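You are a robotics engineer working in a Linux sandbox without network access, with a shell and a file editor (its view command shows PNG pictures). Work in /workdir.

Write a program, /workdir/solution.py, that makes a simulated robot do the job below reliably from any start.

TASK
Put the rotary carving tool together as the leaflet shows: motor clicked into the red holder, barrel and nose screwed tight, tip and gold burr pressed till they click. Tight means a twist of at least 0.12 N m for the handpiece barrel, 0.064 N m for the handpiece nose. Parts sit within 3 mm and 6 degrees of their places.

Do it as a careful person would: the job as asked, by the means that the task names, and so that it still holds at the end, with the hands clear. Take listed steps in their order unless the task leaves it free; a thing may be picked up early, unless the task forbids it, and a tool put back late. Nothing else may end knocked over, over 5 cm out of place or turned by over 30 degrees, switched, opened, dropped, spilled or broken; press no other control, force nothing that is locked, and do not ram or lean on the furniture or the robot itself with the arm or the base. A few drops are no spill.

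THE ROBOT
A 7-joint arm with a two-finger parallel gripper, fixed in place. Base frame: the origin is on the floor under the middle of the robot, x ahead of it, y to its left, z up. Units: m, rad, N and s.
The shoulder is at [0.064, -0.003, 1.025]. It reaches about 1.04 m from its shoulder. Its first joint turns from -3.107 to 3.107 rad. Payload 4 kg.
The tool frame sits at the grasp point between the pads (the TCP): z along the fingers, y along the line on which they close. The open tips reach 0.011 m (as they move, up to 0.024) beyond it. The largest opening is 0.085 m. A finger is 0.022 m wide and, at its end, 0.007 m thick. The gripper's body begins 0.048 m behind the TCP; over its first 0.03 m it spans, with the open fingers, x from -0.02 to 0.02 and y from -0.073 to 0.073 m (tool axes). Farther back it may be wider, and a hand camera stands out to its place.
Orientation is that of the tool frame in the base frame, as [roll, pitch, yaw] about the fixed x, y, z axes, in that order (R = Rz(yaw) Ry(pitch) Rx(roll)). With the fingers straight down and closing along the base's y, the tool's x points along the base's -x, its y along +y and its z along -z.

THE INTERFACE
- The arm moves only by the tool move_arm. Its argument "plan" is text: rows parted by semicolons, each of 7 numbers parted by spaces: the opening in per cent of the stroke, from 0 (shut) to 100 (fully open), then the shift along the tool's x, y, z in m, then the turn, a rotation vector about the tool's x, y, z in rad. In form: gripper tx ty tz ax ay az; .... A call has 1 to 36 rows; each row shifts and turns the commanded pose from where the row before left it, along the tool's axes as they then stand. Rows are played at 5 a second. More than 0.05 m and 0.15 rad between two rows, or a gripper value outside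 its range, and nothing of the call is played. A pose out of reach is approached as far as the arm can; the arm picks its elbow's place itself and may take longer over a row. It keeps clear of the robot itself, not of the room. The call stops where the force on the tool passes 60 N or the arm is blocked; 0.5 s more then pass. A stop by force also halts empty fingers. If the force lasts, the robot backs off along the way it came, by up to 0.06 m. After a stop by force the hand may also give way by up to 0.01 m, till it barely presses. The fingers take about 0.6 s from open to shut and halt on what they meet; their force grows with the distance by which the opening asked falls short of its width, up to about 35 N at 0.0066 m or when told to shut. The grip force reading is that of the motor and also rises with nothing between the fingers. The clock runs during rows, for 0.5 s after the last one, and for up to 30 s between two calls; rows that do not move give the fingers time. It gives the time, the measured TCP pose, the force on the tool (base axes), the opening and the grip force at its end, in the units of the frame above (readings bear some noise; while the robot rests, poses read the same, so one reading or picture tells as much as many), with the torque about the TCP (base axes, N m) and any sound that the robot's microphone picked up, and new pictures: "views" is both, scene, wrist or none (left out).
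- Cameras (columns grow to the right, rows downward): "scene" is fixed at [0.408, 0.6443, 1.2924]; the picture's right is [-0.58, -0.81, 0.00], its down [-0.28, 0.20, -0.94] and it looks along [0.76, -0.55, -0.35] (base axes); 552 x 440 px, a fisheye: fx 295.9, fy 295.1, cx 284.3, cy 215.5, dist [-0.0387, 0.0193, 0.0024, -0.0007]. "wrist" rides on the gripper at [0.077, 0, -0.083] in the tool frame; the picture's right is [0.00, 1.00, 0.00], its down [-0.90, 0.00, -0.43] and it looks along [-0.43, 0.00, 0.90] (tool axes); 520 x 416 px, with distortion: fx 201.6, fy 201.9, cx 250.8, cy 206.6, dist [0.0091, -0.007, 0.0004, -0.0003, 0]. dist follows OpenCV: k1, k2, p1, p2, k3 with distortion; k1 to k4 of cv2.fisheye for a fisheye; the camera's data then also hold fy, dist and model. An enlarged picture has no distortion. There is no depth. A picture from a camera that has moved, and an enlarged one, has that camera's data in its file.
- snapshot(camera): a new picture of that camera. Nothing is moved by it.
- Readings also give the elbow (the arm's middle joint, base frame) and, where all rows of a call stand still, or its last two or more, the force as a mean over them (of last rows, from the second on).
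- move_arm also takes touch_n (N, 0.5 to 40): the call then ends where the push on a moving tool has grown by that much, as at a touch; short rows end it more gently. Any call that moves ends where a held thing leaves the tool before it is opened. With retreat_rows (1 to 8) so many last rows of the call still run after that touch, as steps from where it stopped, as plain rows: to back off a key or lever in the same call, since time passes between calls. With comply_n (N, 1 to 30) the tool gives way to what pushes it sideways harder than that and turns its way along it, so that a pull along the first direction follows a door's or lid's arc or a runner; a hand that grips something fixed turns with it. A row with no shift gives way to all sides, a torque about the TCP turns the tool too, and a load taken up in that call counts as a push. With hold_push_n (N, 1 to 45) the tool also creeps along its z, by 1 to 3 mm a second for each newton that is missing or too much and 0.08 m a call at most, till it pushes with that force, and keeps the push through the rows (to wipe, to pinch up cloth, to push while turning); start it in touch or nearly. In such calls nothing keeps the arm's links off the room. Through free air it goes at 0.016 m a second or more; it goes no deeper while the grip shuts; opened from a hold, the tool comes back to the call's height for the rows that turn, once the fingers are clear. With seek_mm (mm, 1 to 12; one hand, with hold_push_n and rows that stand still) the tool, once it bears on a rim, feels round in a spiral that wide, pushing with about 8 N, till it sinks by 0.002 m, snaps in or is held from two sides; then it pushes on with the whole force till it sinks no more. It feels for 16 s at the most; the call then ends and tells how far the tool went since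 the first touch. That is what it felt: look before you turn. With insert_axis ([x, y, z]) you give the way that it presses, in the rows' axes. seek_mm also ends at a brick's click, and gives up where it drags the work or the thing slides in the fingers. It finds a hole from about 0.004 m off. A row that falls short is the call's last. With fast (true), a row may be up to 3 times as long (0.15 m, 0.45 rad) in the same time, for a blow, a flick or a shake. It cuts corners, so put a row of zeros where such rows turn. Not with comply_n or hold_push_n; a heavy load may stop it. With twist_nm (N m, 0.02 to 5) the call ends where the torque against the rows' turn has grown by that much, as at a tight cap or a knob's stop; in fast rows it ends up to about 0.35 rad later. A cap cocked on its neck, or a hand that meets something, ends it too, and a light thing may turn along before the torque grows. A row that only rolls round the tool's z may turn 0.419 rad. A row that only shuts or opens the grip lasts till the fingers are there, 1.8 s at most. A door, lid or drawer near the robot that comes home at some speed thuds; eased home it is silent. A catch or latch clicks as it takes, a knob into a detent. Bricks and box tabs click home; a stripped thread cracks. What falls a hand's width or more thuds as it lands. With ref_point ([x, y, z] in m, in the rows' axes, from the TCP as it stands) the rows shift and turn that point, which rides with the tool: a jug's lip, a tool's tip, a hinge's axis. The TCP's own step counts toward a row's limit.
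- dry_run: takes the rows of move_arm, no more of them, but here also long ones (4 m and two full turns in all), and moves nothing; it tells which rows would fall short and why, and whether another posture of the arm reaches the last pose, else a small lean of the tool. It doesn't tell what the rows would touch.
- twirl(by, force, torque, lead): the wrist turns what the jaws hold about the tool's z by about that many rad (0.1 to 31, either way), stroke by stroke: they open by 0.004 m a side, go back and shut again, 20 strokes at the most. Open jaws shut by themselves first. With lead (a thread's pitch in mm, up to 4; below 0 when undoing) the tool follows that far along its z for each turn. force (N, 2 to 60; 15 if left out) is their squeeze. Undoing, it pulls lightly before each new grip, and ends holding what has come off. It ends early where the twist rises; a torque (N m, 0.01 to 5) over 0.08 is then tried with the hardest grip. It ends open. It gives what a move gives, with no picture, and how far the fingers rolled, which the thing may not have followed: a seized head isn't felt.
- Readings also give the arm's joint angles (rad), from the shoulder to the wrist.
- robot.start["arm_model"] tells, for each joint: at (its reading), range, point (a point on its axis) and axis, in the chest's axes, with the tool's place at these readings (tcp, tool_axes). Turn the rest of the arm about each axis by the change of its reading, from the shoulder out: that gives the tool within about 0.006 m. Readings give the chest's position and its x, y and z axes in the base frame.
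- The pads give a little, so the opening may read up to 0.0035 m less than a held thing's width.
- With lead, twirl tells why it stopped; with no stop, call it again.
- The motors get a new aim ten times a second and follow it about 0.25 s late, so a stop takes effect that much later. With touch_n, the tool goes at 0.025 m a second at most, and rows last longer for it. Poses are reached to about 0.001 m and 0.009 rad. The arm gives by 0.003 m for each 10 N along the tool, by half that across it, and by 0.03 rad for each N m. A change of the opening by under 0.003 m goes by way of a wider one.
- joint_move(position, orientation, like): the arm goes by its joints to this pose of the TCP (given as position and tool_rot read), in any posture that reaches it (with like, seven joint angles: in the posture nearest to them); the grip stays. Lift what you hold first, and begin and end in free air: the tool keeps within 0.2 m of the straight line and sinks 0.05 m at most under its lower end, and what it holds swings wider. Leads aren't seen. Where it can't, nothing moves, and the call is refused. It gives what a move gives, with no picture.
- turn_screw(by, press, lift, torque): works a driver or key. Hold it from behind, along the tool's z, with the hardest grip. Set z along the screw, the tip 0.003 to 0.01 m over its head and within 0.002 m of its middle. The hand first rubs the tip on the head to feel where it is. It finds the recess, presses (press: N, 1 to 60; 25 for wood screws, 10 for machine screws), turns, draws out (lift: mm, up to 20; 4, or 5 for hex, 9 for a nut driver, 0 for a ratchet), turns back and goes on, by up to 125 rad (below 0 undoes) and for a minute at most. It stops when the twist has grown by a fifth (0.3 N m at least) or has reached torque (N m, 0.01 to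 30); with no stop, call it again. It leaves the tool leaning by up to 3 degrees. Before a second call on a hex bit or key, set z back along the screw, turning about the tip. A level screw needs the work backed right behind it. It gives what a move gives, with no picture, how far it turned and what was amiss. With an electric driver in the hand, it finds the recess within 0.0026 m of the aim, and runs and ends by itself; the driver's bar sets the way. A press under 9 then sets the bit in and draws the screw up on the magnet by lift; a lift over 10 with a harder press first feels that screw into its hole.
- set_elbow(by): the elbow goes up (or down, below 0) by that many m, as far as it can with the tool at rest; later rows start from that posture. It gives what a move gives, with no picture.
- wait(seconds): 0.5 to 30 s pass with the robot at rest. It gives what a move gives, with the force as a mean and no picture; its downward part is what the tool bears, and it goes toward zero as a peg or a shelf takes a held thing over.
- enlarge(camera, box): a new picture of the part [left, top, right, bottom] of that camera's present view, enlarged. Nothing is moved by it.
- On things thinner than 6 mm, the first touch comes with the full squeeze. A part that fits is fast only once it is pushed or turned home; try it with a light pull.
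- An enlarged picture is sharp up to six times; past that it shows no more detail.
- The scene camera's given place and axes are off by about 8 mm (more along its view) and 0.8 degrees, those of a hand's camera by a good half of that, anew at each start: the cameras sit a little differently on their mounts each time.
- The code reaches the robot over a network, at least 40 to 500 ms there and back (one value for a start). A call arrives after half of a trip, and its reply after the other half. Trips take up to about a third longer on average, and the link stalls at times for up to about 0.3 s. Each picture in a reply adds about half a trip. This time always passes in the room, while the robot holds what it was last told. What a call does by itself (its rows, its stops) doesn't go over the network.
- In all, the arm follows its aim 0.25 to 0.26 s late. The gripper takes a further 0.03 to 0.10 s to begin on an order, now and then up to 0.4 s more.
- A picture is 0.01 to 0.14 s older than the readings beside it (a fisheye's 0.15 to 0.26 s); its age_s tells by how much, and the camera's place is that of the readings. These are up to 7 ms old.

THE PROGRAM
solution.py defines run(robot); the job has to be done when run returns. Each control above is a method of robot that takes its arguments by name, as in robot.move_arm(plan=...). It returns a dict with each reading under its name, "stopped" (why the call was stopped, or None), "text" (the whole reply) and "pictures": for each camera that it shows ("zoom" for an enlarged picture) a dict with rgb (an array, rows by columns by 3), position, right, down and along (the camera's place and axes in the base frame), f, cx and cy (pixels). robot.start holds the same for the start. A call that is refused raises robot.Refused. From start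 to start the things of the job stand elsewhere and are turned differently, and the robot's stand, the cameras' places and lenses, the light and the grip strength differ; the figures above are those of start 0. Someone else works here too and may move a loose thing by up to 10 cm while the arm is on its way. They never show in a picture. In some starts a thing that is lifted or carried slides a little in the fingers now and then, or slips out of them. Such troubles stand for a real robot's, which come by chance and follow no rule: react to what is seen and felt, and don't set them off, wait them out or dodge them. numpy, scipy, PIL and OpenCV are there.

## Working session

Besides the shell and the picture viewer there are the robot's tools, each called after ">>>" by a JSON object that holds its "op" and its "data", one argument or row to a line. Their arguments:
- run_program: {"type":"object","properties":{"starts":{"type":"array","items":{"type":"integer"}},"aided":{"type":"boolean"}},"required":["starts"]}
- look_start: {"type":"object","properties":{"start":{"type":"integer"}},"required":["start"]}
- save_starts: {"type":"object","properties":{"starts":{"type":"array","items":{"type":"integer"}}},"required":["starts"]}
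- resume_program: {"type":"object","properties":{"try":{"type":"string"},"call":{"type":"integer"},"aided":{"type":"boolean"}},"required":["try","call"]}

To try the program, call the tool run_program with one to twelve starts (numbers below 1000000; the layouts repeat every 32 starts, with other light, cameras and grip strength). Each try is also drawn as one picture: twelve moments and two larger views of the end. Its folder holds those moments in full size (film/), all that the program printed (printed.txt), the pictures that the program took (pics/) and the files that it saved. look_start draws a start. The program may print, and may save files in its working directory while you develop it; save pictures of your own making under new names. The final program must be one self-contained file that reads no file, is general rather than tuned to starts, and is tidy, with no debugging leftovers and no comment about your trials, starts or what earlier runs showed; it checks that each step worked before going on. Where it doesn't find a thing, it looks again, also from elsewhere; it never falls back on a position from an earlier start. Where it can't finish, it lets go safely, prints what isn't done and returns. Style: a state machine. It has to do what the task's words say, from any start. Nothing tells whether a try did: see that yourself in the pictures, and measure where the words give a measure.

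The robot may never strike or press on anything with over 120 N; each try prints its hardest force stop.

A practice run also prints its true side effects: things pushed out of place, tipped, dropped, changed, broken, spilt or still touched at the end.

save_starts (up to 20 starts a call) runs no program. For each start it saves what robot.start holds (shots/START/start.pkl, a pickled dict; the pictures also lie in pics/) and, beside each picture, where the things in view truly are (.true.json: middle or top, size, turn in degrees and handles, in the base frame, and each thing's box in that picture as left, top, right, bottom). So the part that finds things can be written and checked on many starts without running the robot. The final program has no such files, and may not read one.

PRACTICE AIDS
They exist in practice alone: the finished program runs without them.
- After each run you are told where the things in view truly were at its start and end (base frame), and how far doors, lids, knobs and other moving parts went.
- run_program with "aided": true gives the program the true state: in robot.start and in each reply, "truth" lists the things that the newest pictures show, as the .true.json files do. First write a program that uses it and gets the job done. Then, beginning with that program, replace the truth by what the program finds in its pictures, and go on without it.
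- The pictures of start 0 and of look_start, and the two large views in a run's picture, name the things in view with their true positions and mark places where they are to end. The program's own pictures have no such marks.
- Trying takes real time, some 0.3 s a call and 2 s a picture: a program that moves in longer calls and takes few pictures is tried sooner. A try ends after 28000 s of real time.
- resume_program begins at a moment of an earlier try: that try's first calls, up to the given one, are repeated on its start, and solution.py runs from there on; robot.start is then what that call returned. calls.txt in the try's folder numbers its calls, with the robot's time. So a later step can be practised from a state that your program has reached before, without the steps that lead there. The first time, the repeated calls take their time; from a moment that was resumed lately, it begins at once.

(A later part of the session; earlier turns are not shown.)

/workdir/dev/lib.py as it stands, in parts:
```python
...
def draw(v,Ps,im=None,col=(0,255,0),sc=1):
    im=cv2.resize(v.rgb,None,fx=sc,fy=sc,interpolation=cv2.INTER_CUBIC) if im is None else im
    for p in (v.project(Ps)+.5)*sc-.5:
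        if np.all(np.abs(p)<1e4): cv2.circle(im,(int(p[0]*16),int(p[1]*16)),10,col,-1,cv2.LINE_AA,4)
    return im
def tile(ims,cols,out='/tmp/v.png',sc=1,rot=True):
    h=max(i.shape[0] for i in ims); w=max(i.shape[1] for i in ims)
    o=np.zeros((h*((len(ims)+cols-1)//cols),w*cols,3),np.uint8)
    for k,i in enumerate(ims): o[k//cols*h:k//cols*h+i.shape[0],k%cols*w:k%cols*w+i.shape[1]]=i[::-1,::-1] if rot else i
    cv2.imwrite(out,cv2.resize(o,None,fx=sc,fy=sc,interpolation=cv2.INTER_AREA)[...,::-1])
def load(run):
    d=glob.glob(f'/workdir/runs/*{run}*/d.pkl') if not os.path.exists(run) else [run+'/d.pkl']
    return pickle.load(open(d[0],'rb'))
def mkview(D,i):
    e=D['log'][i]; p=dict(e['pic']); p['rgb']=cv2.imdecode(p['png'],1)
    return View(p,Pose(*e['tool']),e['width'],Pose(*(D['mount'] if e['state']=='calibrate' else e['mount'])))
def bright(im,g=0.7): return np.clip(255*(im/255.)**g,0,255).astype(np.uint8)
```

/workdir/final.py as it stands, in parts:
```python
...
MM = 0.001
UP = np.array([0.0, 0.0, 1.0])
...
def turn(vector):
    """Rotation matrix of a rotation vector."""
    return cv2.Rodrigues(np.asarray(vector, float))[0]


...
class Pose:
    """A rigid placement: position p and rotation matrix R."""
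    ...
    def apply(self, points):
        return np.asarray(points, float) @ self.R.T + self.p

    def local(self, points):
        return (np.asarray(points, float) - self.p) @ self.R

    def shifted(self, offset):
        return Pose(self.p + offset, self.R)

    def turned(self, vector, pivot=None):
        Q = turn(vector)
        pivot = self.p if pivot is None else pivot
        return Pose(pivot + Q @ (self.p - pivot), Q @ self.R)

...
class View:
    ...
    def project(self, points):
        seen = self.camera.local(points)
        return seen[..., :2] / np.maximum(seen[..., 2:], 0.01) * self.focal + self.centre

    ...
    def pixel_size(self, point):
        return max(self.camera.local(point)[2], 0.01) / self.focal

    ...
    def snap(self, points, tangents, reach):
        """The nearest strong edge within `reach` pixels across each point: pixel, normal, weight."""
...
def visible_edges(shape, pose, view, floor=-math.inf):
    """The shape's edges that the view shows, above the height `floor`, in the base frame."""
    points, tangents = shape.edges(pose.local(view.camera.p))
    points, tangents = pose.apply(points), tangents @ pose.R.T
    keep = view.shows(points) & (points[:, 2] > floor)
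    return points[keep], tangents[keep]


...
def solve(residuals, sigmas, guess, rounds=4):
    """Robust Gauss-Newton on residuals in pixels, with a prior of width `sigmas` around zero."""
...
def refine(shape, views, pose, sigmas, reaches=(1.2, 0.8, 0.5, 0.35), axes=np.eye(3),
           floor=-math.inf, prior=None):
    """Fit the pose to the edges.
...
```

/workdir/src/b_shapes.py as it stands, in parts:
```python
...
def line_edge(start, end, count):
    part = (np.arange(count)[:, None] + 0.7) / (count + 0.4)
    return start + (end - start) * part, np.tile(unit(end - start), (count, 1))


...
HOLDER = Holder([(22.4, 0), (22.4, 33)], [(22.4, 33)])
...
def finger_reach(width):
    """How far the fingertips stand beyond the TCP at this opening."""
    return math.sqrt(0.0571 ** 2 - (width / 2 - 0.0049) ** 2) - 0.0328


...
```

>>> {"op": "run_program", "data": {
  "starts": [1,2,3,4,5,6,14,17],
  "aided": true
}}

```text
start 1: the program ran to its end; ended at 760 s after 284 calls; force stops 0; side effects: none; picture: runs/020_start1/film.png
truly, at the start (base frame, m): drive coupling middle [0.543, -0.144, 0.75], turned 156.0 degrees; collet spindle middle [0.736, -0.046, 0.789], turned -113.0 degrees; ribbed lock ring middle [0.6, -0.11, 0.755], turned -43.0 degrees; handpiece motor middle [0.462, -0.207, 0.779], turned -156.0 degrees; handpiece barrel middle [0.696, 0.131, 0.764], turned 115.0 degrees; handpiece nose middle [0.653, 0.187, 0.765], turned -5.0 degrees; nose tip middle [0.568, 0.034, 0.745], turned 0.0 degrees; gold ball burr middle [0.704, -0.12, 0.77], turned -113.0 degrees
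truly, at the end (base frame, m): collet spindle middle [0.63, -0.019, 0.871], turned -108.0 degrees; ribbed lock ring middle [0.63, -0.02, 0.839], turned -41.0 degrees; handpiece motor middle [0.63, -0.02, 0.792], turned -152.0 degrees; handpiece barrel middle [0.63, -0.02, 0.838], turned 117.0 degrees; handpiece nose middle [0.63, -0.02, 0.879], turned -2.0 degrees; nose tip middle [0.63, -0.02, 0.905], turned -1.0 degrees; gold ball burr middle [0.63, -0.019, 0.915], turned -113.0 degrees; blue taper burr middle [0.72, -0.083, 0.771], turned -113.0 degrees; burr block middle [0.72, -0.083, 0.75], turned -113.0 degrees
The carving tool is put together.
fin cal sur |motor * pre. |coupling gra sur |coupling *. |spindle *. |barrel * scr. |lock ring *. |nose * scr. |tip * pre. |gold burr * pre. fin cpu 117

start 2: the program ran to its end; ended at 662 s after 265 calls; force stops 0; side effects: none; picture: runs/020_start2/film.png
truly, at the start (base frame, m): drive coupling middle [0.603, 0.026, 0.75], turned 62.0 degrees; collet spindle middle [0.724, -0.132, 0.789], turned -66.0 degrees; ribbed lock ring middle [0.666, 0.015, 0.755], turned 79.0 degrees; handpiece motor middle [0.516, -0.175, 0.779], turned 11.0 degrees; handpiece barrel middle [0.672, 0.104, 0.764], turned -62.0 degrees; handpiece nose middle [0.549, -0.013, 0.765], turned 8.0 degrees; nose tip middle [0.44, -0.041, 0.745], turned 163.0 degrees; gold ball burr middle [0.757, -0.206, 0.77], turned -66.0 degrees; blue taper burr middle [0.741, -0.169, 0.771], turned -66.0 degrees; burr block middle [0.741, -0.169, 0.75], turned -66.0 degrees
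truly, at the end (base frame, m): collet spindle middle [0.63, -0.07, 0.871], turned -52.0 degrees; ribbed lock ring middle [0.63, -0.07, 0.839], turned 78.0 degrees; handpiece motor middle [0.63, -0.07, 0.792], turned 28.0 degrees; handpiece barrel middle [0.63, -0.07, 0.838], turned -59.0 degrees; handpiece nose middle [0.63, -0.07, 0.879], turned 9.0 degrees; nose tip middle [0.63, -0.07, 0.905], turned 175.0 degrees; gold ball burr middle [0.63, -0.07, 0.915], turned -71.0 degrees; blue taper burr middle [0.74, -0.168, 0.771], turned -66.0 degrees; burr block middle [0.74, -0.168, 0.75], turned -66.0 degrees
The carving tool is put together.
fin cal sur |motor * pre. |coupling *. |spindle *. |barrel * scr. |lock ring *. |nose * scr. |tip gra sur |tip * pre. |gold burr * pre. fin cpu 89

start 3: the program ran to its end; ended at 619 s after 254 calls; force stops 0; side effects: none; picture: runs/020_start3/film.png
truly, at the start (base frame, m): drive coupling middle [0.445, -0.002, 0.75], turned -25.0 degrees; collet spindle middle [0.679, -0.068, 0.789], turned -84.0 degrees; ribbed lock ring middle [0.691, -0.006, 0.755], turned 124.0 degrees; handpiece motor middle [0.458, 0.21, 0.779], turned 153.0 degrees; handpiece barrel middle [0.63, 0.187, 0.764], turned 167.0 degrees; handpiece nose middle [0.491, -0.016, 0.765], turned -53.0 degrees; nose tip middle [0.453, -0.132, 0.745], turned 30.0 degrees; gold ball burr middle [0.686, -0.148, 0.77], turned -84.0 degrees
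truly, at the end (base frame, m): collet spindle middle [0.58, 0.03, 0.871], turned -85.0 degrees; ribbed lock ring middle [0.58, 0.031, 0.839], turned 122.0 degrees; handpiece motor middle [0.58, 0.03, 0.792], turned 148.0 degrees; handpiece barrel middle [0.58, 0.03, 0.838], turned 173.0 degrees; handpiece nose middle [0.58, 0.03, 0.879], turned -56.0 degrees; nose tip middle [0.58, 0.03, 0.905], turned 37.0 degrees; gold ball burr middle [0.58, 0.03, 0.915], turned -85.0 degrees; burr block middle [0.683, -0.107, 0.75], turned -85.0 degrees
The carving tool is put together.
fin cal sur |motor * pre. |coupling *. |spindle *. |barrel * scr. |lock ring *. |nose * scr. |tip * pre. |gold burr * pre. fin cpu 73

start 4: the program ran to its end; ended at 659 s after 260 calls; force stops 0; side effects: none; picture: runs/020_start4/film.png
truly, at the start (base frame, m): drive coupling middle [0.514, 0.125, 0.75], turned 133.0 degrees; collet spindle middle [0.584, -0.027, 0.789], turned -118.0 degrees; ribbed lock ring middle [0.409, -0.088, 0.755], turned -44.0 degrees; handpiece motor middle [0.57, 0.173, 0.779], turned -111.0 degrees; handpiece barrel middle [0.521, 0.04, 0.764], turned 177.0 degrees; handpiece nose middle [0.687, 0.141, 0.765], turned 4.0 degrees; nose tip middle [0.39, 0.06, 0.745], turned 109.0 degrees; burr block middle [0.565, -0.063, 0.75], turned -118.0 degrees; black plug middle [0.65, -0.39, 0.747], turned -90.0 degrees
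truly, at the end (base frame, m): collet spindle middle [0.58, 0.08, 0.871], turned -118.0 degrees; ribbed lock ring middle [0.58, 0.08, 0.839], turned -44.0 degrees; handpiece motor middle [0.58, 0.08, 0.792], turned -92.0 degrees; handpiece barrel middle [0.58, 0.08, 0.838], turned -176.0 degrees; handpiece nose middle [0.58, 0.08, 0.879], turned 7.0 degrees; nose tip middle [0.58, 0.08, 0.905], turned 103.0 degrees; gold ball burr middle [0.58, 0.08, 0.915], turned -117.0 degrees; blue taper burr middle [0.565, -0.063, 0.771], turned -118.0 degrees; burr block middle [0.565, -0.063, 0.75], turned -118.0 degrees
The carving tool is put together.
fin cal sur |motor * pre. |coupling *. |spindle *. |barrel * scr. |lock ring *. |nose * scr. |tip * pre. |gold burr * pre. fin cpu 74

start 5: the program ran to its end; ended at 666 s after 258 calls; force stops 0; side effects: none; picture: runs/020_start5/film.png
truly, at the start (base frame, m): drive coupling middle [0.561, -0.023, 0.75], turned -9.0 degrees; collet spindle middle [0.688, -0.115, 0.789], turned -110.0 degrees; ribbed lock ring middle [0.524, 0.018, 0.755], turned 157.0 degrees; handpiece motor middle [0.499, 0.066, 0.779], turned 93.0 degrees; handpiece barrel middle [0.612, 0.06, 0.764], turned -91.0 degrees; handpiece nose middle [0.485, 0.128, 0.765], turned -124.0 degrees; nose tip middle [0.767, 0.045, 0.745], turned 54.0 degrees; gold ball burr middle [0.66, -0.19, 0.77], turned -110.0 degrees
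truly, at the end (base frame, m): collet spindle middle [0.63, -0.02, 0.871], turned -112.0 degrees; ribbed lock ring middle [0.63, -0.02, 0.839], turned 146.0 degrees; handpiece motor middle [0.63, -0.02, 0.792], turned 88.0 degrees; handpiece barrel middle [0.63, -0.02, 0.838], turned -88.0 degrees; handpiece nose middle [0.63, -0.02, 0.879], turned -126.0 degrees; nose tip middle [0.63, -0.02, 0.905], turned 53.0 degrees; gold ball burr middle [0.63, -0.02, 0.915], turned -111.0 degrees; blue taper burr middle [0.674, -0.153, 0.771], turned -110.0 degrees; burr block middle [0.674, -0.153, 0.75], turned -110.0 degrees
The carving tool is put together.
fin cal sur |motor * pre. |coupling *. |spindle *. |barrel * scr. |lock ring sur |lock ring *. |nose * scr. |tip * pre. |gold burr * pre. fin cpu 100

start 6: the program ran to its end; ended at 612 s after 264 calls; force stops 0; side effects: none; picture: runs/020_start6/film.png
truly, at the start (base frame, m): drive coupling middle [0.56, 0.02, 0.75], turned 99.0 degrees; collet spindle middle [0.693, -0.062, 0.789], turned -119.0 degrees; ribbed lock ring middle [0.507, 0.073, 0.755], turned 85.0 degrees; handpiece motor middle [0.469, 0.19, 0.779], turned 156.0 degrees; handpiece barrel middle [0.561, -0.03, 0.764], turned 56.0 degrees; handpiece nose middle [0.56, 0.101, 0.765], turned -64.0 degrees; nose tip middle [0.629, 0.132, 0.745], turned -45.0 degrees; black plug middle [0.7, -0.44, 0.747], turned -90.0 degrees; burr block middle [0.673, -0.097, 0.75], turned -119.0 degrees; blue plug middle [0.786, -0.31, 0.747], turned -90.0 degrees
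truly, at the end (base frame, m): collet spindle middle [0.63, 0.03, 0.871], turned -120.0 degrees; ribbed lock ring middle [0.63, 0.03, 0.839], turned 88.0 degrees; handpiece motor middle [0.63, 0.03, 0.792], turned 149.0 degrees; handpiece barrel middle [0.63, 0.03, 0.838], turned 59.0 degrees; handpiece nose middle [0.63, 0.03, 0.879], turned -59.0 degrees; nose tip middle [0.63, 0.03, 0.905], turned -45.0 degrees; gold ball burr middle [0.63, 0.03, 0.915], turned -110.0 degrees; blue taper burr middle [0.673, -0.097, 0.771], turned -119.0 degrees; burr block middle [0.673, -0.097, 0.75], turned -119.0 degrees
The carving tool is put together.
fin cal sur |motor * pre. |coupling *. |spindle *. |barrel * scr. |lock ring *. |nose * scr. |tip * pre. |gold burr * pre. fin cpu 77

start 14: the program ran to its end; ended at 669 s after 275 calls; force stops 0; side effects: none; picture: runs/020_start14/film.png
truly, at the start (base frame, m): drive coupling middle [0.672, -0.17, 0.75], turned -166.0 degrees; collet spindle middle [0.814, -0.079, 0.789], turned -117.0 degrees; ribbed lock ring middle [0.784, 0.02, 0.755], turned 140.0 degrees; handpiece motor middle [0.854, 0.004, 0.779], turned -159.0 degrees; handpiece barrel middle [0.51, 0.015, 0.764], turned -123.0 degrees; handpiece nose middle [0.625, -0.135, 0.765], turned 27.0 degrees; nose tip middle [0.764, 0.104, 0.745], turned -112.0 degrees; gold ball burr middle [0.778, -0.15, 0.77], turned -117.0 degrees; blue taper burr middle [0.796, -0.115, 0.771], turned -117.0 degrees
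truly, at the end (base frame, m): collet spindle middle [0.68, -0.02, 0.871], turned -119.0 degrees; ribbed lock ring middle [0.68, -0.02, 0.839], turned 138.0 degrees; handpiece motor middle [0.68, -0.02, 0.792], turned -152.0 degrees; handpiece barrel middle [0.68, -0.02, 0.838], turned -120.0 degrees; handpiece nose middle [0.68, -0.02, 0.879], turned 32.0 degrees; nose tip middle [0.68, -0.02, 0.905], turned -116.0 degrees; gold ball burr middle [0.68, -0.02, 0.915], turned -119.0 degrees; blue taper burr middle [0.796, -0.114, 0.771], turned -118.0 degrees; burr block middle [0.796, -0.115, 0.75], turned -118.0 degrees
The carving tool is put together.
fin cal sur |motor * pre. |coupling *. |spindle *. |barrel * scr. |lock ring *. |nose sur |nose * scr. |tip * pre. |gold burr * pre. fin cpu 91

start 17: the program ran to its end; ended at 606 s after 275 calls; force stops 0; side effects: none; picture: runs/020_start17/film.png
truly, at the start (base frame, m): drive coupling middle [0.461, 0.222, 0.75], turned -140.0 degrees; collet spindle middle [0.759, 0.133, 0.789], turned -35.0 degrees; ribbed lock ring middle [0.7, 0.083, 0.755], turned 85.0 degrees; handpiece motor middle [0.51, 0.203, 0.779], turned -4.0 degrees; handpiece barrel middle [0.587, 0.059, 0.764], turned -65.0 degrees; handpiece nose middle [0.692, -0.019, 0.765], turned -36.0 degrees; nose tip middle [0.64, 0.338, 0.745], turned -134.0 degrees
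truly, at the end (base frame, m): collet spindle middle [0.601, 0.149, 0.871], turned -29.0 degrees; ribbed lock ring middle [0.7, 0.083, 0.755], turned 85.0 degrees; handpiece motor middle [0.601, 0.148, 0.792], turned 13.0 degrees; handpiece barrel middle [0.601, 0.148, 0.838], turned -54.0 degrees; handpiece nose middle [0.692, -0.019, 0.765], turned -36.0 degrees; nose tip middle [0.64, 0.338, 0.745], turned -134.0 degrees; gold ball burr middle [0.825, 0.087, 0.77], turned -35.0 degrees; blue taper burr middle [0.792, 0.11, 0.771], turned -35.0 degrees; burr block middle [0.792, 0.11, 0.75], turned -35.0 degrees; carving tool leaflet middle [0.827, 0.366, 0.873], turned -38.0 degrees
Stopped: could not find the part (lock ring). Not done: lock ring, nose, tip, gold burr
fin cal sur |motor * ali ali ali ali ali ali ali ali ali ins pre. |coupling *. |spindle *. |barrel * scr. |lock ring sur |lock ring sur sur sur |lock ring sur sur sur cpu 209
```

```bash
cd /workdir/runs && cut -c1-220 020_start17/log.txt | grep -v "seen \(tip\|gold\|nose\)" | awk '/^ALIGN motor/&&n++>2{skip=1} /^INSERT motor/{skip=0} !skip' | grep -v "^\(CARRY\|RELEASE\)" | sed -n '1,24p;58,100p'; echo; grep -A8 -m1 "APPROACH coupling" 020_start1/log.txt | cut -c1-220; echo; grep -A9 -m1 "APPROACH tip" 020_start2/log.txt | cut -c1-220;  echo; grep -A9 -m1 "APPROACH lock" 020_start5/log.txt | cut -c1-220;  echo; grep -A8 -m1 "APPROACH nose" 020_start14/log.txt | cut -c1-220
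```

```text
FIND_HOLDER motor t=0 tool [ 383.9  265.4 1095.4] j [ 0.58  0.26 -0.14  1.4   0.04  1.49  2.42] w 0.0852
CALIBRATE motor t=3 tool [ 478.7    0.7 1094.9] j [ 0.06  0.25  0.09  1.41 -0.03  1.49  2.82] w 0.0852
SURVEY motor t=32 tool [561.2  90.5 970.1] j [ 0.83  0.82  1.32  1.42 -0.79  1.49 -1.74] w 0.0852
      seen motor [510.37 203.36 740.03] [0.51 0.5 ] err [0.37 0.36 0.53]
      seen coupling [461.14 222.59 740.03] [0.57] err [0.14 0.59 0.03]
      seen spindle [758.86 132.34 751.03] [0.48 0.48] err [-0.14 -0.66  0.53]
      seen barrel [587.79  59.66 740.03] [0.43 0.42] err [0.79 0.66 0.03]
      seen lock ring [351.99  56.17 740.03] [0.33 0.25 0.25] err [-348.01  -26.83   -0.47]
      leaflet [834.56 365.03 740.03] [0.827, 0.366, 0.873] block [792.46 109.18 740.03] [0.792, 0.11, 0.75]
APPROACH motor t=47 tool [ 594.5  138.7 1049.5] j [ 0.89  0.78  1.44  1.26 -0.89  1.59 -2.4 ] w 0.0852
      fit 11 KEYED_MOTOR moved(tool) [ 0.1  -0.07 -0.  ] tilt [-0. -0.] rel holder [-90.64  54.88  -0.  ] score 0.57 | true err [0.31 0.25 0.53] tilt 0 dyaw 1.1
GRASP motor t=82 tool [510.1 203.  864.2] j [ 1.11  1.    1.36  1.64 -1.01  1.36 -2.35] w 0.0441 stance [0.39 0.  ]
      play 18 {'touch_n': 4} went [ -2.    0.7 -67.3] F [-0.03 -0.21  0.04] w 0.0441  
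      fit 12 KEYED_MOTOR moved(tool) [0.07 0.15 0.  ] tilt [-0. -0.] rel holder [-90.76  54.98  -0.  ] score 0.39 | true err [0.19 0.36 0.53] tilt 0 dyaw 1.5
ALIGN motor t=105 tool [599.4 148.9 832.9] j [ 0.83  1.08  1.22  1.4  -1.01  1.35 -2.03] w 0.0273
      fit 13 KEYED_MOTOR moved(tool) [ 0.66  0.28 -0.  ] tilt [0.42 0.19] rel holder [-2.2   0.32 40.  ] score 0.26 | true err [ 0.04 -0.17  2.53] tilt 0 dyaw 2.4
INSERT motor t=108 tool [600.9 148.5 829.4] j [ 0.83  1.08  1.2   1.41 -1.01  1.32 -1.95] w 0.0273
      play 12 {'hold_push_n': 6} went [-0.2  0.  -3.4] F [-1.73 -0.09  4.34] w 0.0273 foot [-0.5   0.01 21.1 ]  
      play 11 {'hold_push_n': 6} went [0. 0. 0.] F [-1.9  -0.19  5.06] w 0.0273 foot [-0.5   0.01 21.1 ]  
ALIGN motor t=115 tool [600.7 148.5 830.8] j [ 0.83  1.07  1.2   1.41 -1.    1.32 -1.95] w 0.0273
      fit 14 KEYED_MOTOR moved(tool) [-0.04 -0.1  -0.  ] tilt [-0.11  0.12] rel holder [-0.4  -0.04 37.9 ] score 0.24 | true err [-0.53 -0.57  2.43] tilt 0 dyaw 2.4
ALIGN motor t=115 tool [600.7 148.5 830.8] j [ 0.83  1.07  1.2   1.41 -1.    1.32 -1.95] w 0.0273
      fit 15 KEYED_MOTOR moved(tool) [-0.04 -0.11 -0.  ] tilt [-0.13  0.09] rel holder [-0.4  -0.04 37.9 ] score 0.24 | true err [-0.54 -0.6   2.43] tilt 0 dyaw 2.4
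INSERT motor t=121 tool [600.9 148.5 829.4] j [ 0.83  1.07  1.2   1.41 -1.01  1.32 -1.94] w 0.0273
      fit 32 BARREL moved(tool) [ 0.38  0.03 -0.  ] tilt [-0.  0.] rel holder [-13.51 -88.84  -0.  ] score 0.49 | true err [0.44 0.54 0.03] tilt 0 dyaw 0.1
GRASP barrel t=223 tool [589.2  58.7 864.8] j [ 0.72  0.99  1.23  1.49 -0.94  1.34 -2.16] w 0.0371 stance [0.39 0.  ]
      play 18 {'touch_n': 4} went [  0.8   0.4 -66.9] F [ 0.1  -0.01 -0.26] w 0.0371  
      fit 33 BARREL moved(tool) [-0.07  0.09 -0.  ] tilt [-0.  0.] rel holder [-13.48 -88.73   0.  ] score 0.46 | true err [0.47 0.65 0.03] tilt 0 dyaw -4.8
ALIGN barrel t=243 tool [600.7 148.5 971.1] j [ 0.81  0.91  1.28  1.19 -0.85  1.59 -2.42] w 0.0215
      fit 34 BARREL moved(tool) [-0.51  0.34  0.02] tilt [-0.13 -0.26] rel holder [ -0.35   0.24 177.68] score 0.52 | true err [ 0.55  0.51 -0.3 ] tilt 0 dyaw -3.3
INSERT barrel t=249 tool [600.7 148.9 965.3] j [ 0.82  0.93  1.31  1.2  -0.87  1.59 -2.43] w 0.0215
      play 35 {'hold_push_n': 6} went [  0.1   1.2 -79.6] F [ 0.04 -0.08 -0.53] w 0.0215 foot [-0.2   1.34 18.28]  
      play 10 {'hold_push_n': 6} went [  0.7  -0.9 -15. ] F [ 0.93 -0.96  1.98] w 0.0215 foot [0.62 0.43 3.28]  
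SCREW barrel t=259 tool [601.5 149.2 870.7] j [ 0.83  1.02  1.23  1.35 -0.94  1.4  -2.37] w 0.0215
      play 6 {'hold_push_n': 1} went [0. 0. 0.] F [ 2.51 -1.5   1.1 ] w 0.0215 foot [0.62 0.43 3.28]  
      twirl {'by': 25, 'force': 20, 'torque': 0.18, 'lead': 1.0} went [ 0.5 -0.2 -2. ] ['t: 333.3', 'ft_force: [-0.5, -0.7, -0.4]', 'mean force: [0.02, -0.01, -0.12]', 'torque: [-0.02, 0.01, -0.03]', 'gripper_width: 0.03
      twirl {'by': 25, 'force': 20, 'torque': 0.18, 'lead': 1.0} went [-0.2  0.1  0.1] ['t: 358.5', 'ft_force: [0.0, -0.5, 0.4]', 'mean force: [-0.12, 0.19, 0.05]', 'torque: [-0.05, -0.01, 0.04]', 'gripper_width: 0.0319'
VERIFY barrel t=361 tool [601.2 148.5 879.9] j [ 0.6   0.79  0.62  1.34 -0.47  1.15 -2.26] w 0.0599
      fit 35 BARREL moved(tool) [ 0.39  0.1  -0.35] tilt [0.03 0.17] rel holder [ 0.65  0.78 72.84] score 0.47 | true err [ 0.61  1.24 -1.13] tilt 0 dyaw 9.0
APPROACH lock ring t=361 tool [601.2 148.5 879.9] j [ 0.6   0.79  0.62  1.34 -0.47  1.15 -2.26] w 0.0599
      fit 36 RING moved(tool) [-0.03  0.01  0.  ] tilt [-0.  0.] rel holder [-257.94 -100.59    0.  ] score 0.15 | true err [-356.99  -35.21   -0.47] tilt 0 dyaw -25.0
SURVEY lock ring t=368 tool [353.8  56.1 864.5] j [ 0.74  0.31  0.69  2.26 -0.33  0.66 -2.17] w 0.0432
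      seen lock ring [352.81  56.26 740.03] [0.37] err [-347.19  -26.74   -0.47]
      leaflet [832.79 363.26 740.03] [0.827, 0.366, 0.873] block [792.4  108.99 740.03] [0.792, 0.11, 0.75]
APPROACH lock ring t=383 tool [ 594.3  139.7 1050.3] j [ 0.74  0.58  0.91  1.25 -0.53  1.39 -2.63] w 0.0850
      fit 39 RING moved(tool) [-0.08 -0.22 -0.  ] tilt [0. 0.] rel holder [-255.78 -100.69    0.  ] score 0.13 | true err [-354.83  -35.31   -0.47] tilt 0 dyaw -25.0
SURVEY lock ring t=414 tool [351.9  55.3 863.4] j [ 0.88  0.36  0.9   2.27 -0.45  0.69 -2.42] w 0.0439
      seen lock ring None [] ([0.7, 0.083, 0.755], 0)
      leaflet [828.55 374.79 740.03] [0.827, 0.366, 0.873] block [792.36 109.28 740.03] [0.792, 0.11, 0.75]
SURVEY lock ring t=441 tool [ 608.   139.5 1050.7] j [ 0.59  0.75  1.03  0.99 -0.77  1.72 -1.26] w 0.0852
      seen lock ring None [] ([0.7, 0.083, 0.755], 0)
      leaflet [836.33 370.33 740.03] [0.827, 0.366, 0.873] block [791.42 110.35 740.03] [0.792, 0.11, 0.75]
SURVEY lock ring t=482 tool [ 589.5  151.5 1050.2] j [ 0.52  0.55  0.3   1.13 -0.03  1.42  2.06] w 0.0852
      seen lock ring [352.72  55.67 740.03] [0.31] err [-347.28  -27.33   -0.47]
      leaflet [833.84 365.95 740.03] [0.827, 0.366, 0.873] block [791.68 109.1  740.03] [0.792, 0.11, 0.75]
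APPROACH lock ring t=520 tool [ 594.4  139.5 1049.5] j [ 0.88  0.76  1.38  1.25 -0.84  1.57 -2.43] w 0.0852
      fit 46 RING moved(tool) [-0.13  0.09  0.  ] tilt [0. 0.] rel holder [-256.54  -98.58   -0.  ] score 0.14 | true err [-355.59  -33.2    -0.47] tilt 0 dyaw -25.0
SURVEY lock ring t=550 tool [354.1  56.2 863.2] j [ 1.17  0.65  1.45  2.27 -0.83  0.97 -1.95] w 0.0435
      seen lock ring None [] ([0.7, 0.083, 0.755], 0)
      leaflet [828.55 374.79 740.03] [0.827, 0.366, 0.873] block [792.01 109.39 740.03] [0.792, 0.11, 0.75]
SURVEY lock ring t=565 tool [ 608.7  139.1 1050.2] j [ 0.59  0.76  1.05  0.99 -0.79  1.74 -1.26] w 0.0854
      seen lock ring None [] ([0.7, 0.083, 0.755], 0)
      leaflet [834.88 365.08 740.03] [0.827, 0.366, 0.873] block [791.59 108.85 740.03] [0.792, 0.11, 0.75]
SURVEY lock ring t=605 tool [ 590.3  151.3 1049.4] j [ 0.52  0.56  0.32  1.12 -0.04  1.42  2.08] w 0.0854

APPROACH coupling t=135 tool [630.1 -20.6 815.4] j [ 0.51  1.15  1.25  1.36 -1.08  1.38 -2.63] w 0.0606
      fit 16 COUPLING moved(tool) [ 0.26 -0.17 -0.  ] tilt [-0.  0.] rel holder [ -87.41 -123.52   -0.  ] score 0.67 | true err [-0.5   0.62 -1.27] tilt 0 dyaw 24.0
GRASP coupling t=143 tool [ 542.5 -143.1  862.7] j [ 0.38  0.99  1.31  1.6  -0.98  1.33 -2.24] w 0.0282 stance [6.11 0.  ]
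      play 23 {'touch_n': 4} went [  0.    1.1 -90.5] F [ 0.11  0.14 -0.2 ] w 0.0282  
      fit 17 COUPLING moved(tool) [0.02 0.   0.  ] tilt [-0.  0.] rel holder [ -87.43 -123.52   -0.  ] score 0.03 | true err [-20.52 -48.38  -1.27] tilt 0 dyaw 26.0
SURVEY coupling t=151 tool [ 542.8 -143.1  772.3] j [ 0.34  1.12  1.2   1.67 -1.12  1.19 -2.16] w 0.0282
      seen coupling [563.47 -95.54 738.73] [0.48 0.47 0.23] err [ 0.47 -0.54 -1.27]
      seen spindle [734.68 -46.45 749.73] [0.53 0.52] err [-1.32 -0.45 -0.77]
      seen barrel [695.59 130.76 738.73] [0.45] err [-0.41 -0.24 -1.27]

APPROACH tip t=520 tool [629.2 -68.7 893.9] j [ 0.02  0.75  0.27  1.26 -0.2   1.15 -0.92] w 0.0600
      fit 35 TIP moved(tool) [-0.23  0.07 -0.  ] tilt [-0.  0.] rel holder [-190.19   29.16    0.  ] score 0.57 | true err [-0.21  0.31  0.81] tilt 0 dyaw 17.0
GRASP tip t=527 tool [439.8 -41.5 865. ] j [ 0.09  0.42  0.27  2.   -0.16  0.74 -0.91] w 0.0313 stance [1.95 0.  ]
      play 23 {'touch_n': 4} went [  0.6  -0.6 -92.2] F [0.11 0.25 0.32] w 0.0313  
      fit 36 TIP moved(tool) [ 0. -0.  0.] tilt [-0.  0.] rel holder [-190.19   29.16    0.  ] score -0.00 | true err [-87.21  28.31   0.81] tilt 0 dyaw 4.0
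SURVEY tip t=533 tool [440.4 -40.9 771.8] j [ 0.03  0.63  0.19  2.08 -0.25  0.46 -0.83] w 0.0313
      seen tip [526.45 -68.89 740.81] [0.45] err [-0.55  0.11  0.81]
      seen gold burr [ 756.59 -205.53  744.81] [0.54] err [-0.41 -0.53  0.81]
      leaflet [946.02 -69.13 740.81] [0.945, -0.065, 0.873] block [ 740.68 -168.83  740.81] [0.74, -0.169, 0.75]
APPROACH tip t=556 tool [ 621.8  -61.7 1050.6] j [-0.31  0.58 -0.48  1.12  0.36  1.39  2.31] w 0.0853

APPROACH lock ring t=343 tool [630.2 -19.9 880.7] j [ 0.11  0.76  0.26  1.29 -0.19  1.11 -0.77] w 0.0600
      fit 28 RING moved(tool) [ 0.12 -0.    0.  ] tilt [0. 0.] rel holder [-99.61  47.02   0.  ] score 0.00 | true err [-39.53 -34.12  -0.2 ] tilt 0 dyaw 27.0
SURVEY lock ring t=350 tool [524.2  18.4 862.4] j [ 0.2   0.57  0.24  1.73 -0.17  0.86 -0.81] w 0.0430
      seen lock ring [569.99  61.04 740.3 ] [0.43] err [-0.01  0.04 -0.2 ]
      seen nose [485.55 127.62 740.3 ] [0.53 0.23] err [ 0.55 -0.38  0.3 ]
      seen tip [766.68  44.75 740.3 ] [0.49 0.29 0.29] err [-0.32 -0.25  0.3 ]
      seen gold burr [ 659.52 -190.24  744.3 ] [0.56 0.56] err [-0.48 -0.24  0.3 ]
      leaflet [915.64 -13.74 740.3 ] [0.914, -0.009, 0.873] block [ 672.89 -152.54  740.3 ] [0.674, -0.152, 0.75]
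APPROACH lock ring t=373 tool [ 623.5  -14.  1050.1] j [-0.2   0.58 -0.44  1.12  0.35  1.4   2.24] w 0.0853
      fit 31 RING moved(tool) [-0.02  0.2  -0.  ] tilt [0. 0.] rel holder [-59.95  80.72   0.  ] score 0.39 | true err [ 0.14 -0.42 -0.2 ] tilt 0 dyaw 26.5

APPROACH nose t=401 tool [679.3 -19.7 877.7] j [ 0.05  0.83  0.14  1.14 -0.07  1.11 -0.51] w 0.0600
      fit 31 NOSE moved(tool) [0. 0. 0.] tilt [0. 0.] rel holder [ -51.95 -123.53   -0.  ] score 0.00 | true err [-1.22 52.29  0.56] tilt 0 dyaw -26.0
SURVEY nose t=408 tool [ 626.3 -134.4  863.5] j [-0.17  0.8   0.12  1.25 -0.09  1.09 -0.24] w 0.0421
      seen nose [ 628.62 -195.68  740.56] [0.53 0.2 ] err [-0.38  0.32  0.56]
      seen tip [762.97 103.78 740.56] [0.48 0.44] err [-1.03 -0.22  0.56]
      seen gold burr [ 776.67 -150.94  744.56] [0.61 0.4 ] err [-1.33  0.06  0.56]
      leaflet [991.24  -3.73 740.56] [0.989, 0.001, 0.873] block [ 794.52 -115.66  740.56] [0.796, -0.115, 0.75]
APPROACH nose t=431 tool [ 676.5  -19.4 1051.2] j [-0.18  0.72 -0.46  0.87  0.4   1.5   2.37] w 0.0849
      fit 34 NOSE moved(tool) [ 0.17 -0.   -0.  ] tilt [0. 0.] rel holder [ -50.05 -175.41   -0.  ] score 0.58 | true err [0.68 0.41 0.56] tilt 0 dyaw -26.0
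```

```bash
cd /workdir && cat > dev/t9.py <<'E'
exec(open('/workdir/dev/lib.py').read())
runs=sorted(glob.glob('runs/019*')+glob.glob('runs/020*')); ALL=[]
for r in runs:
    D=load(r); m=Pose(*D['mount']); H=Pose(*D['holder'])
    C=[mkview(D,i) for i,e in enumerate(D['log']) if e['state']=='calibrate']; F0=[v.focal for v in C]
    M=[]
    for v in C:
        P,Tn=visible_edges(HOLDER,H,v); M.append((v,H.local(P),*v.snap(P,Tn,3)))
    out=[]
    for usef in (0,1):
      def res(x):
        mm=m*Pose(x[:3],turn(x[3:6])); h=H.turned(UP*x[9]).shifted(x[6:9])
        for v,f in zip(C,F0): v.camera=v.tool*mm; v.focal=f*(1+x[10])
        return np.concatenate([((v.project(h.apply(P))-f)*n).sum(1)*w for v,P,f,n,w in M])
      x=solve(res,np.array([.01]*10+[.02 if usef else 1e-7]),np.zeros(11),15); e=np.median(np.abs(res(x)))
      print(r[5:],usef,'H',(H.p+x[6:9])*1e3,'yaw %.4f'%(H.yaw+x[9]),'f %.4f'%x[10],'res %.3f'%e,'per view',np.array([np.linalg.norm(refine(HOLDER,[v],H.turned(UP*x[9]).shifted(x[6:9]),[.01,.01,0,0,0,0],(.6,.4)).p-H.p-x[6:9])*1e3 for v in C]).round(2))
E
python3 dev/t9.py
```

```text
019_start0 0 H [679.931  80.193 740.123] yaw 1.5703 f 0.0000 res 0.552 per view [0.19 0.04 0.37 0.12 0.   0.02 0.07]
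019_start0 1 H [679.941  80.19  740.165] yaw 1.5706 f 0.0072 res 0.516 per view [0.16 0.05 0.39 0.11 0.02 0.03 0.07]
020_start1 0 H [629.908 -19.846 738.835] yaw 1.5711 f 0.0000 res 0.641 per view [0.25 0.12 0.5  0.02 0.22 0.2  0.11]
020_start1 1 H [629.913 -19.846 738.808] yaw 1.5710 f 0.0052 res 0.617 per view [0.19 0.13 0.52 0.02 0.23 0.19 0.12]
020_start14 0 H [679.72  -20.186 740.5  ] yaw 1.5681 f -0.0000 res 0.587 per view [0.09 0.1  0.53 0.11 0.08 0.09 0.08]
020_start14 1 H [679.712 -20.194 740.474] yaw 1.5681 f -0.0051 res 0.578 per view [0.07 0.07 0.47 0.1  0.07 0.08 0.07]
020_start17 0 H [600.952 148.383 740.028] yaw 2.3552 f 0.0000 res 0.602 per view [0.21 0.07 0.37 0.14 0.06 0.08 0.31]
020_start17 1 H [600.954 148.393 740.042] yaw 2.3553 f 0.0032 res 0.598 per view [0.2  0.07 0.36 0.15 0.06 0.07 0.31]
020_start2 0 H [629.971 -69.85  740.781] yaw 1.5711 f 0.0000 res 0.565 per view [0.21 0.09 0.06 0.02 0.05 0.15 0.18]
020_start2 1 H [629.975 -69.846 740.811] yaw 1.5711 f 0.0048 res 0.541 per view [0.17 0.11 0.07 0.03 0.05 0.13 0.19]
020_start3 0 H [579.855  30.277 740.288] yaw 1.5704 f -0.0000 res 0.560 per view [0.06 0.11 0.06 0.07 0.06 0.09 0.08]
020_start3 1 H [579.855  30.277 740.288] yaw 1.5703 f -0.0008 res 0.560 per view [0.07 0.11 0.06 0.07 0.06 0.09 0.08]
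020_start4 0 H [579.966  80.222 739.464] yaw 1.5716 f 0.0000 res 0.560 per view [0.1  0.06 0.36 0.19 0.02 0.05 0.04]
020_start4 1 H [579.97   80.224 739.513] yaw 1.5719 f 0.0064 res 0.525 per view [0.03 0.09 0.41 0.16 0.02 0.06 0.05]
020_start5 0 H [630.082 -20.132 740.21 ] yaw 1.5702 f 0.0000 res 0.548 per view [0.11 0.15 0.4  0.22 0.08 0.11 0.11]
020_start5 1 H [630.083 -20.132 740.21 ] yaw 1.5702 f 0.0001 res 0.544 per view [0.11 0.15 0.4  0.22 0.08 0.11 0.11]
020_start6 0 H [629.845  30.168 740.081] yaw 1.5719 f 0.0000 res 0.526 per view [0.03 0.01 0.14 0.12 0.06 0.11 0.07]
020_start6 1 H [629.849  30.168 740.082] yaw 1.5720 f 0.0016 res 0.523 per view [0.02 0.02 0.14 0.11 0.06 0.11 0.07]
```

```bash
cd /workdir && cat > dev/t10.py <<'E'
exec(open('/workdir/dev/lib.py').read())
runs=sorted(glob.glob('runs/019*')+glob.glob('runs/020*')); ims=[]
def pads(w,x):
    L=[]
    for s in(-1,1):
        a=np.array([.011,s*(w/2+x[1]),finger_reach(w)+x[0]]); b=a+[0,s*(.007+x[2]),0]
        L+=[line_edge(a,b,12),line_edge(a,a-[0,0,.02],12),line_edge(b,b-[0,0,.02],12)]
    return [np.concatenate(c) for c in zip(*L)]
for r in runs:
    D=load(r); H=Pose(*D['holder']); out=[]
    for i,e in enumerate(D['log']):
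        if e['state']=='survey' and len(out)<2 or e['state']=='grasp' and e['part'] in('motor','barrel','spindle'):
            v=mkview(D,i); x=np.zeros(3)
            for reach in (1.2,.8,.5):
                P,T=pads(v.width,x); f,n,w=v.snap(v.tool.apply(P),T@v.tool.R.T,max(2,reach*MM/v.pixel_size(v.tool.p)))
                x=solve(lambda x:((v.project(v.tool.apply(pads(v.width,x)[0]))-f)*n).sum(1)*w,np.full(3,.003),x)
            out.append(x*1e3)
            if r==runs[1]: ims.append(draw(v,v.tool.apply(pads(v.width,x)[0]),bright(v.rgb,.5)))
    out=np.array(out); print(r[5:],'zerr %.2f'%(H.p[2]*1e3-740),'tip+zerr',out[:,0]+H.p[2]*1e3-740,'y',out[:,1],'th',out[:,2])
tile(ims[:1]+ims[2:],2,sc=.8)
E
python3 dev/t10.py
```

```text
019_start0 zerr 0.11 tip+zerr [-0.158 -0.052 -2.992 -0.588 -1.981] y [ 0.354  0.347  0.071 -0.42  -0.312] th [-0.472 -0.532 -0.325  0.176  0.151]
020_start1 zerr -1.27 tip+zerr [-2.651 -2.661 -3.341 -3.45  -3.66 ] y [0.371 0.35  0.247 0.43  0.397] th [-0.494 -0.547 -0.466 -0.44  -0.408]
020_start14 zerr 0.56 tip+zerr [ 2.362 -0.811  0.166  0.085  1.239] y [-0.215 -0.204  0.18  -0.517  0.205] th [-0.428 -0.501 -0.633  0.251 -0.491]
020_start17 zerr 0.03 tip+zerr [ 0.391  0.032 -1.308  0.541  0.724] y [ 0.005 -0.089 -0.089 -0.212  0.122] th [-0.597 -0.464 -0.384 -0.228 -0.491]
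020_start2 zerr 0.81 tip+zerr [-0.255  1.6   -0.983  1.674  1.078] y [-0.126 -0.09   0.031 -0.151  0.05 ] th [-0.351 -0.375 -0.467 -0.335 -0.505]
020_start3 zerr 0.39 tip+zerr [ 0.958  0.801 -1.634  1.156  0.729] y [ 0.171  0.151  0.14  -0.065 -0.058] th [-0.415 -0.402 -0.421 -0.372 -0.373]
020_start4 zerr -0.57 tip+zerr [-2.531 -2.635 -3.367 -0.368 -3.477] y [ 0.085  0.041 -0.297 -0.312  0.089] th [-0.434 -0.382 -0.184 -0.089 -0.43 ]
020_start5 zerr 0.30 tip+zerr [ 2.169  0.903 -0.276  0.571  0.849] y [ 0.309  0.326  0.259 -0.22  -0.275] th [-0.458 -0.528 -0.401  0.194  0.242]
020_start6 zerr 0.11 tip+zerr [-0.698  0.142 -1.27   1.033 -0.012] y [-0.127 -0.03   0.28   0.008  0.11 ] th [-0.353 -0.496 -0.464 -0.429 -0.44 ]
```

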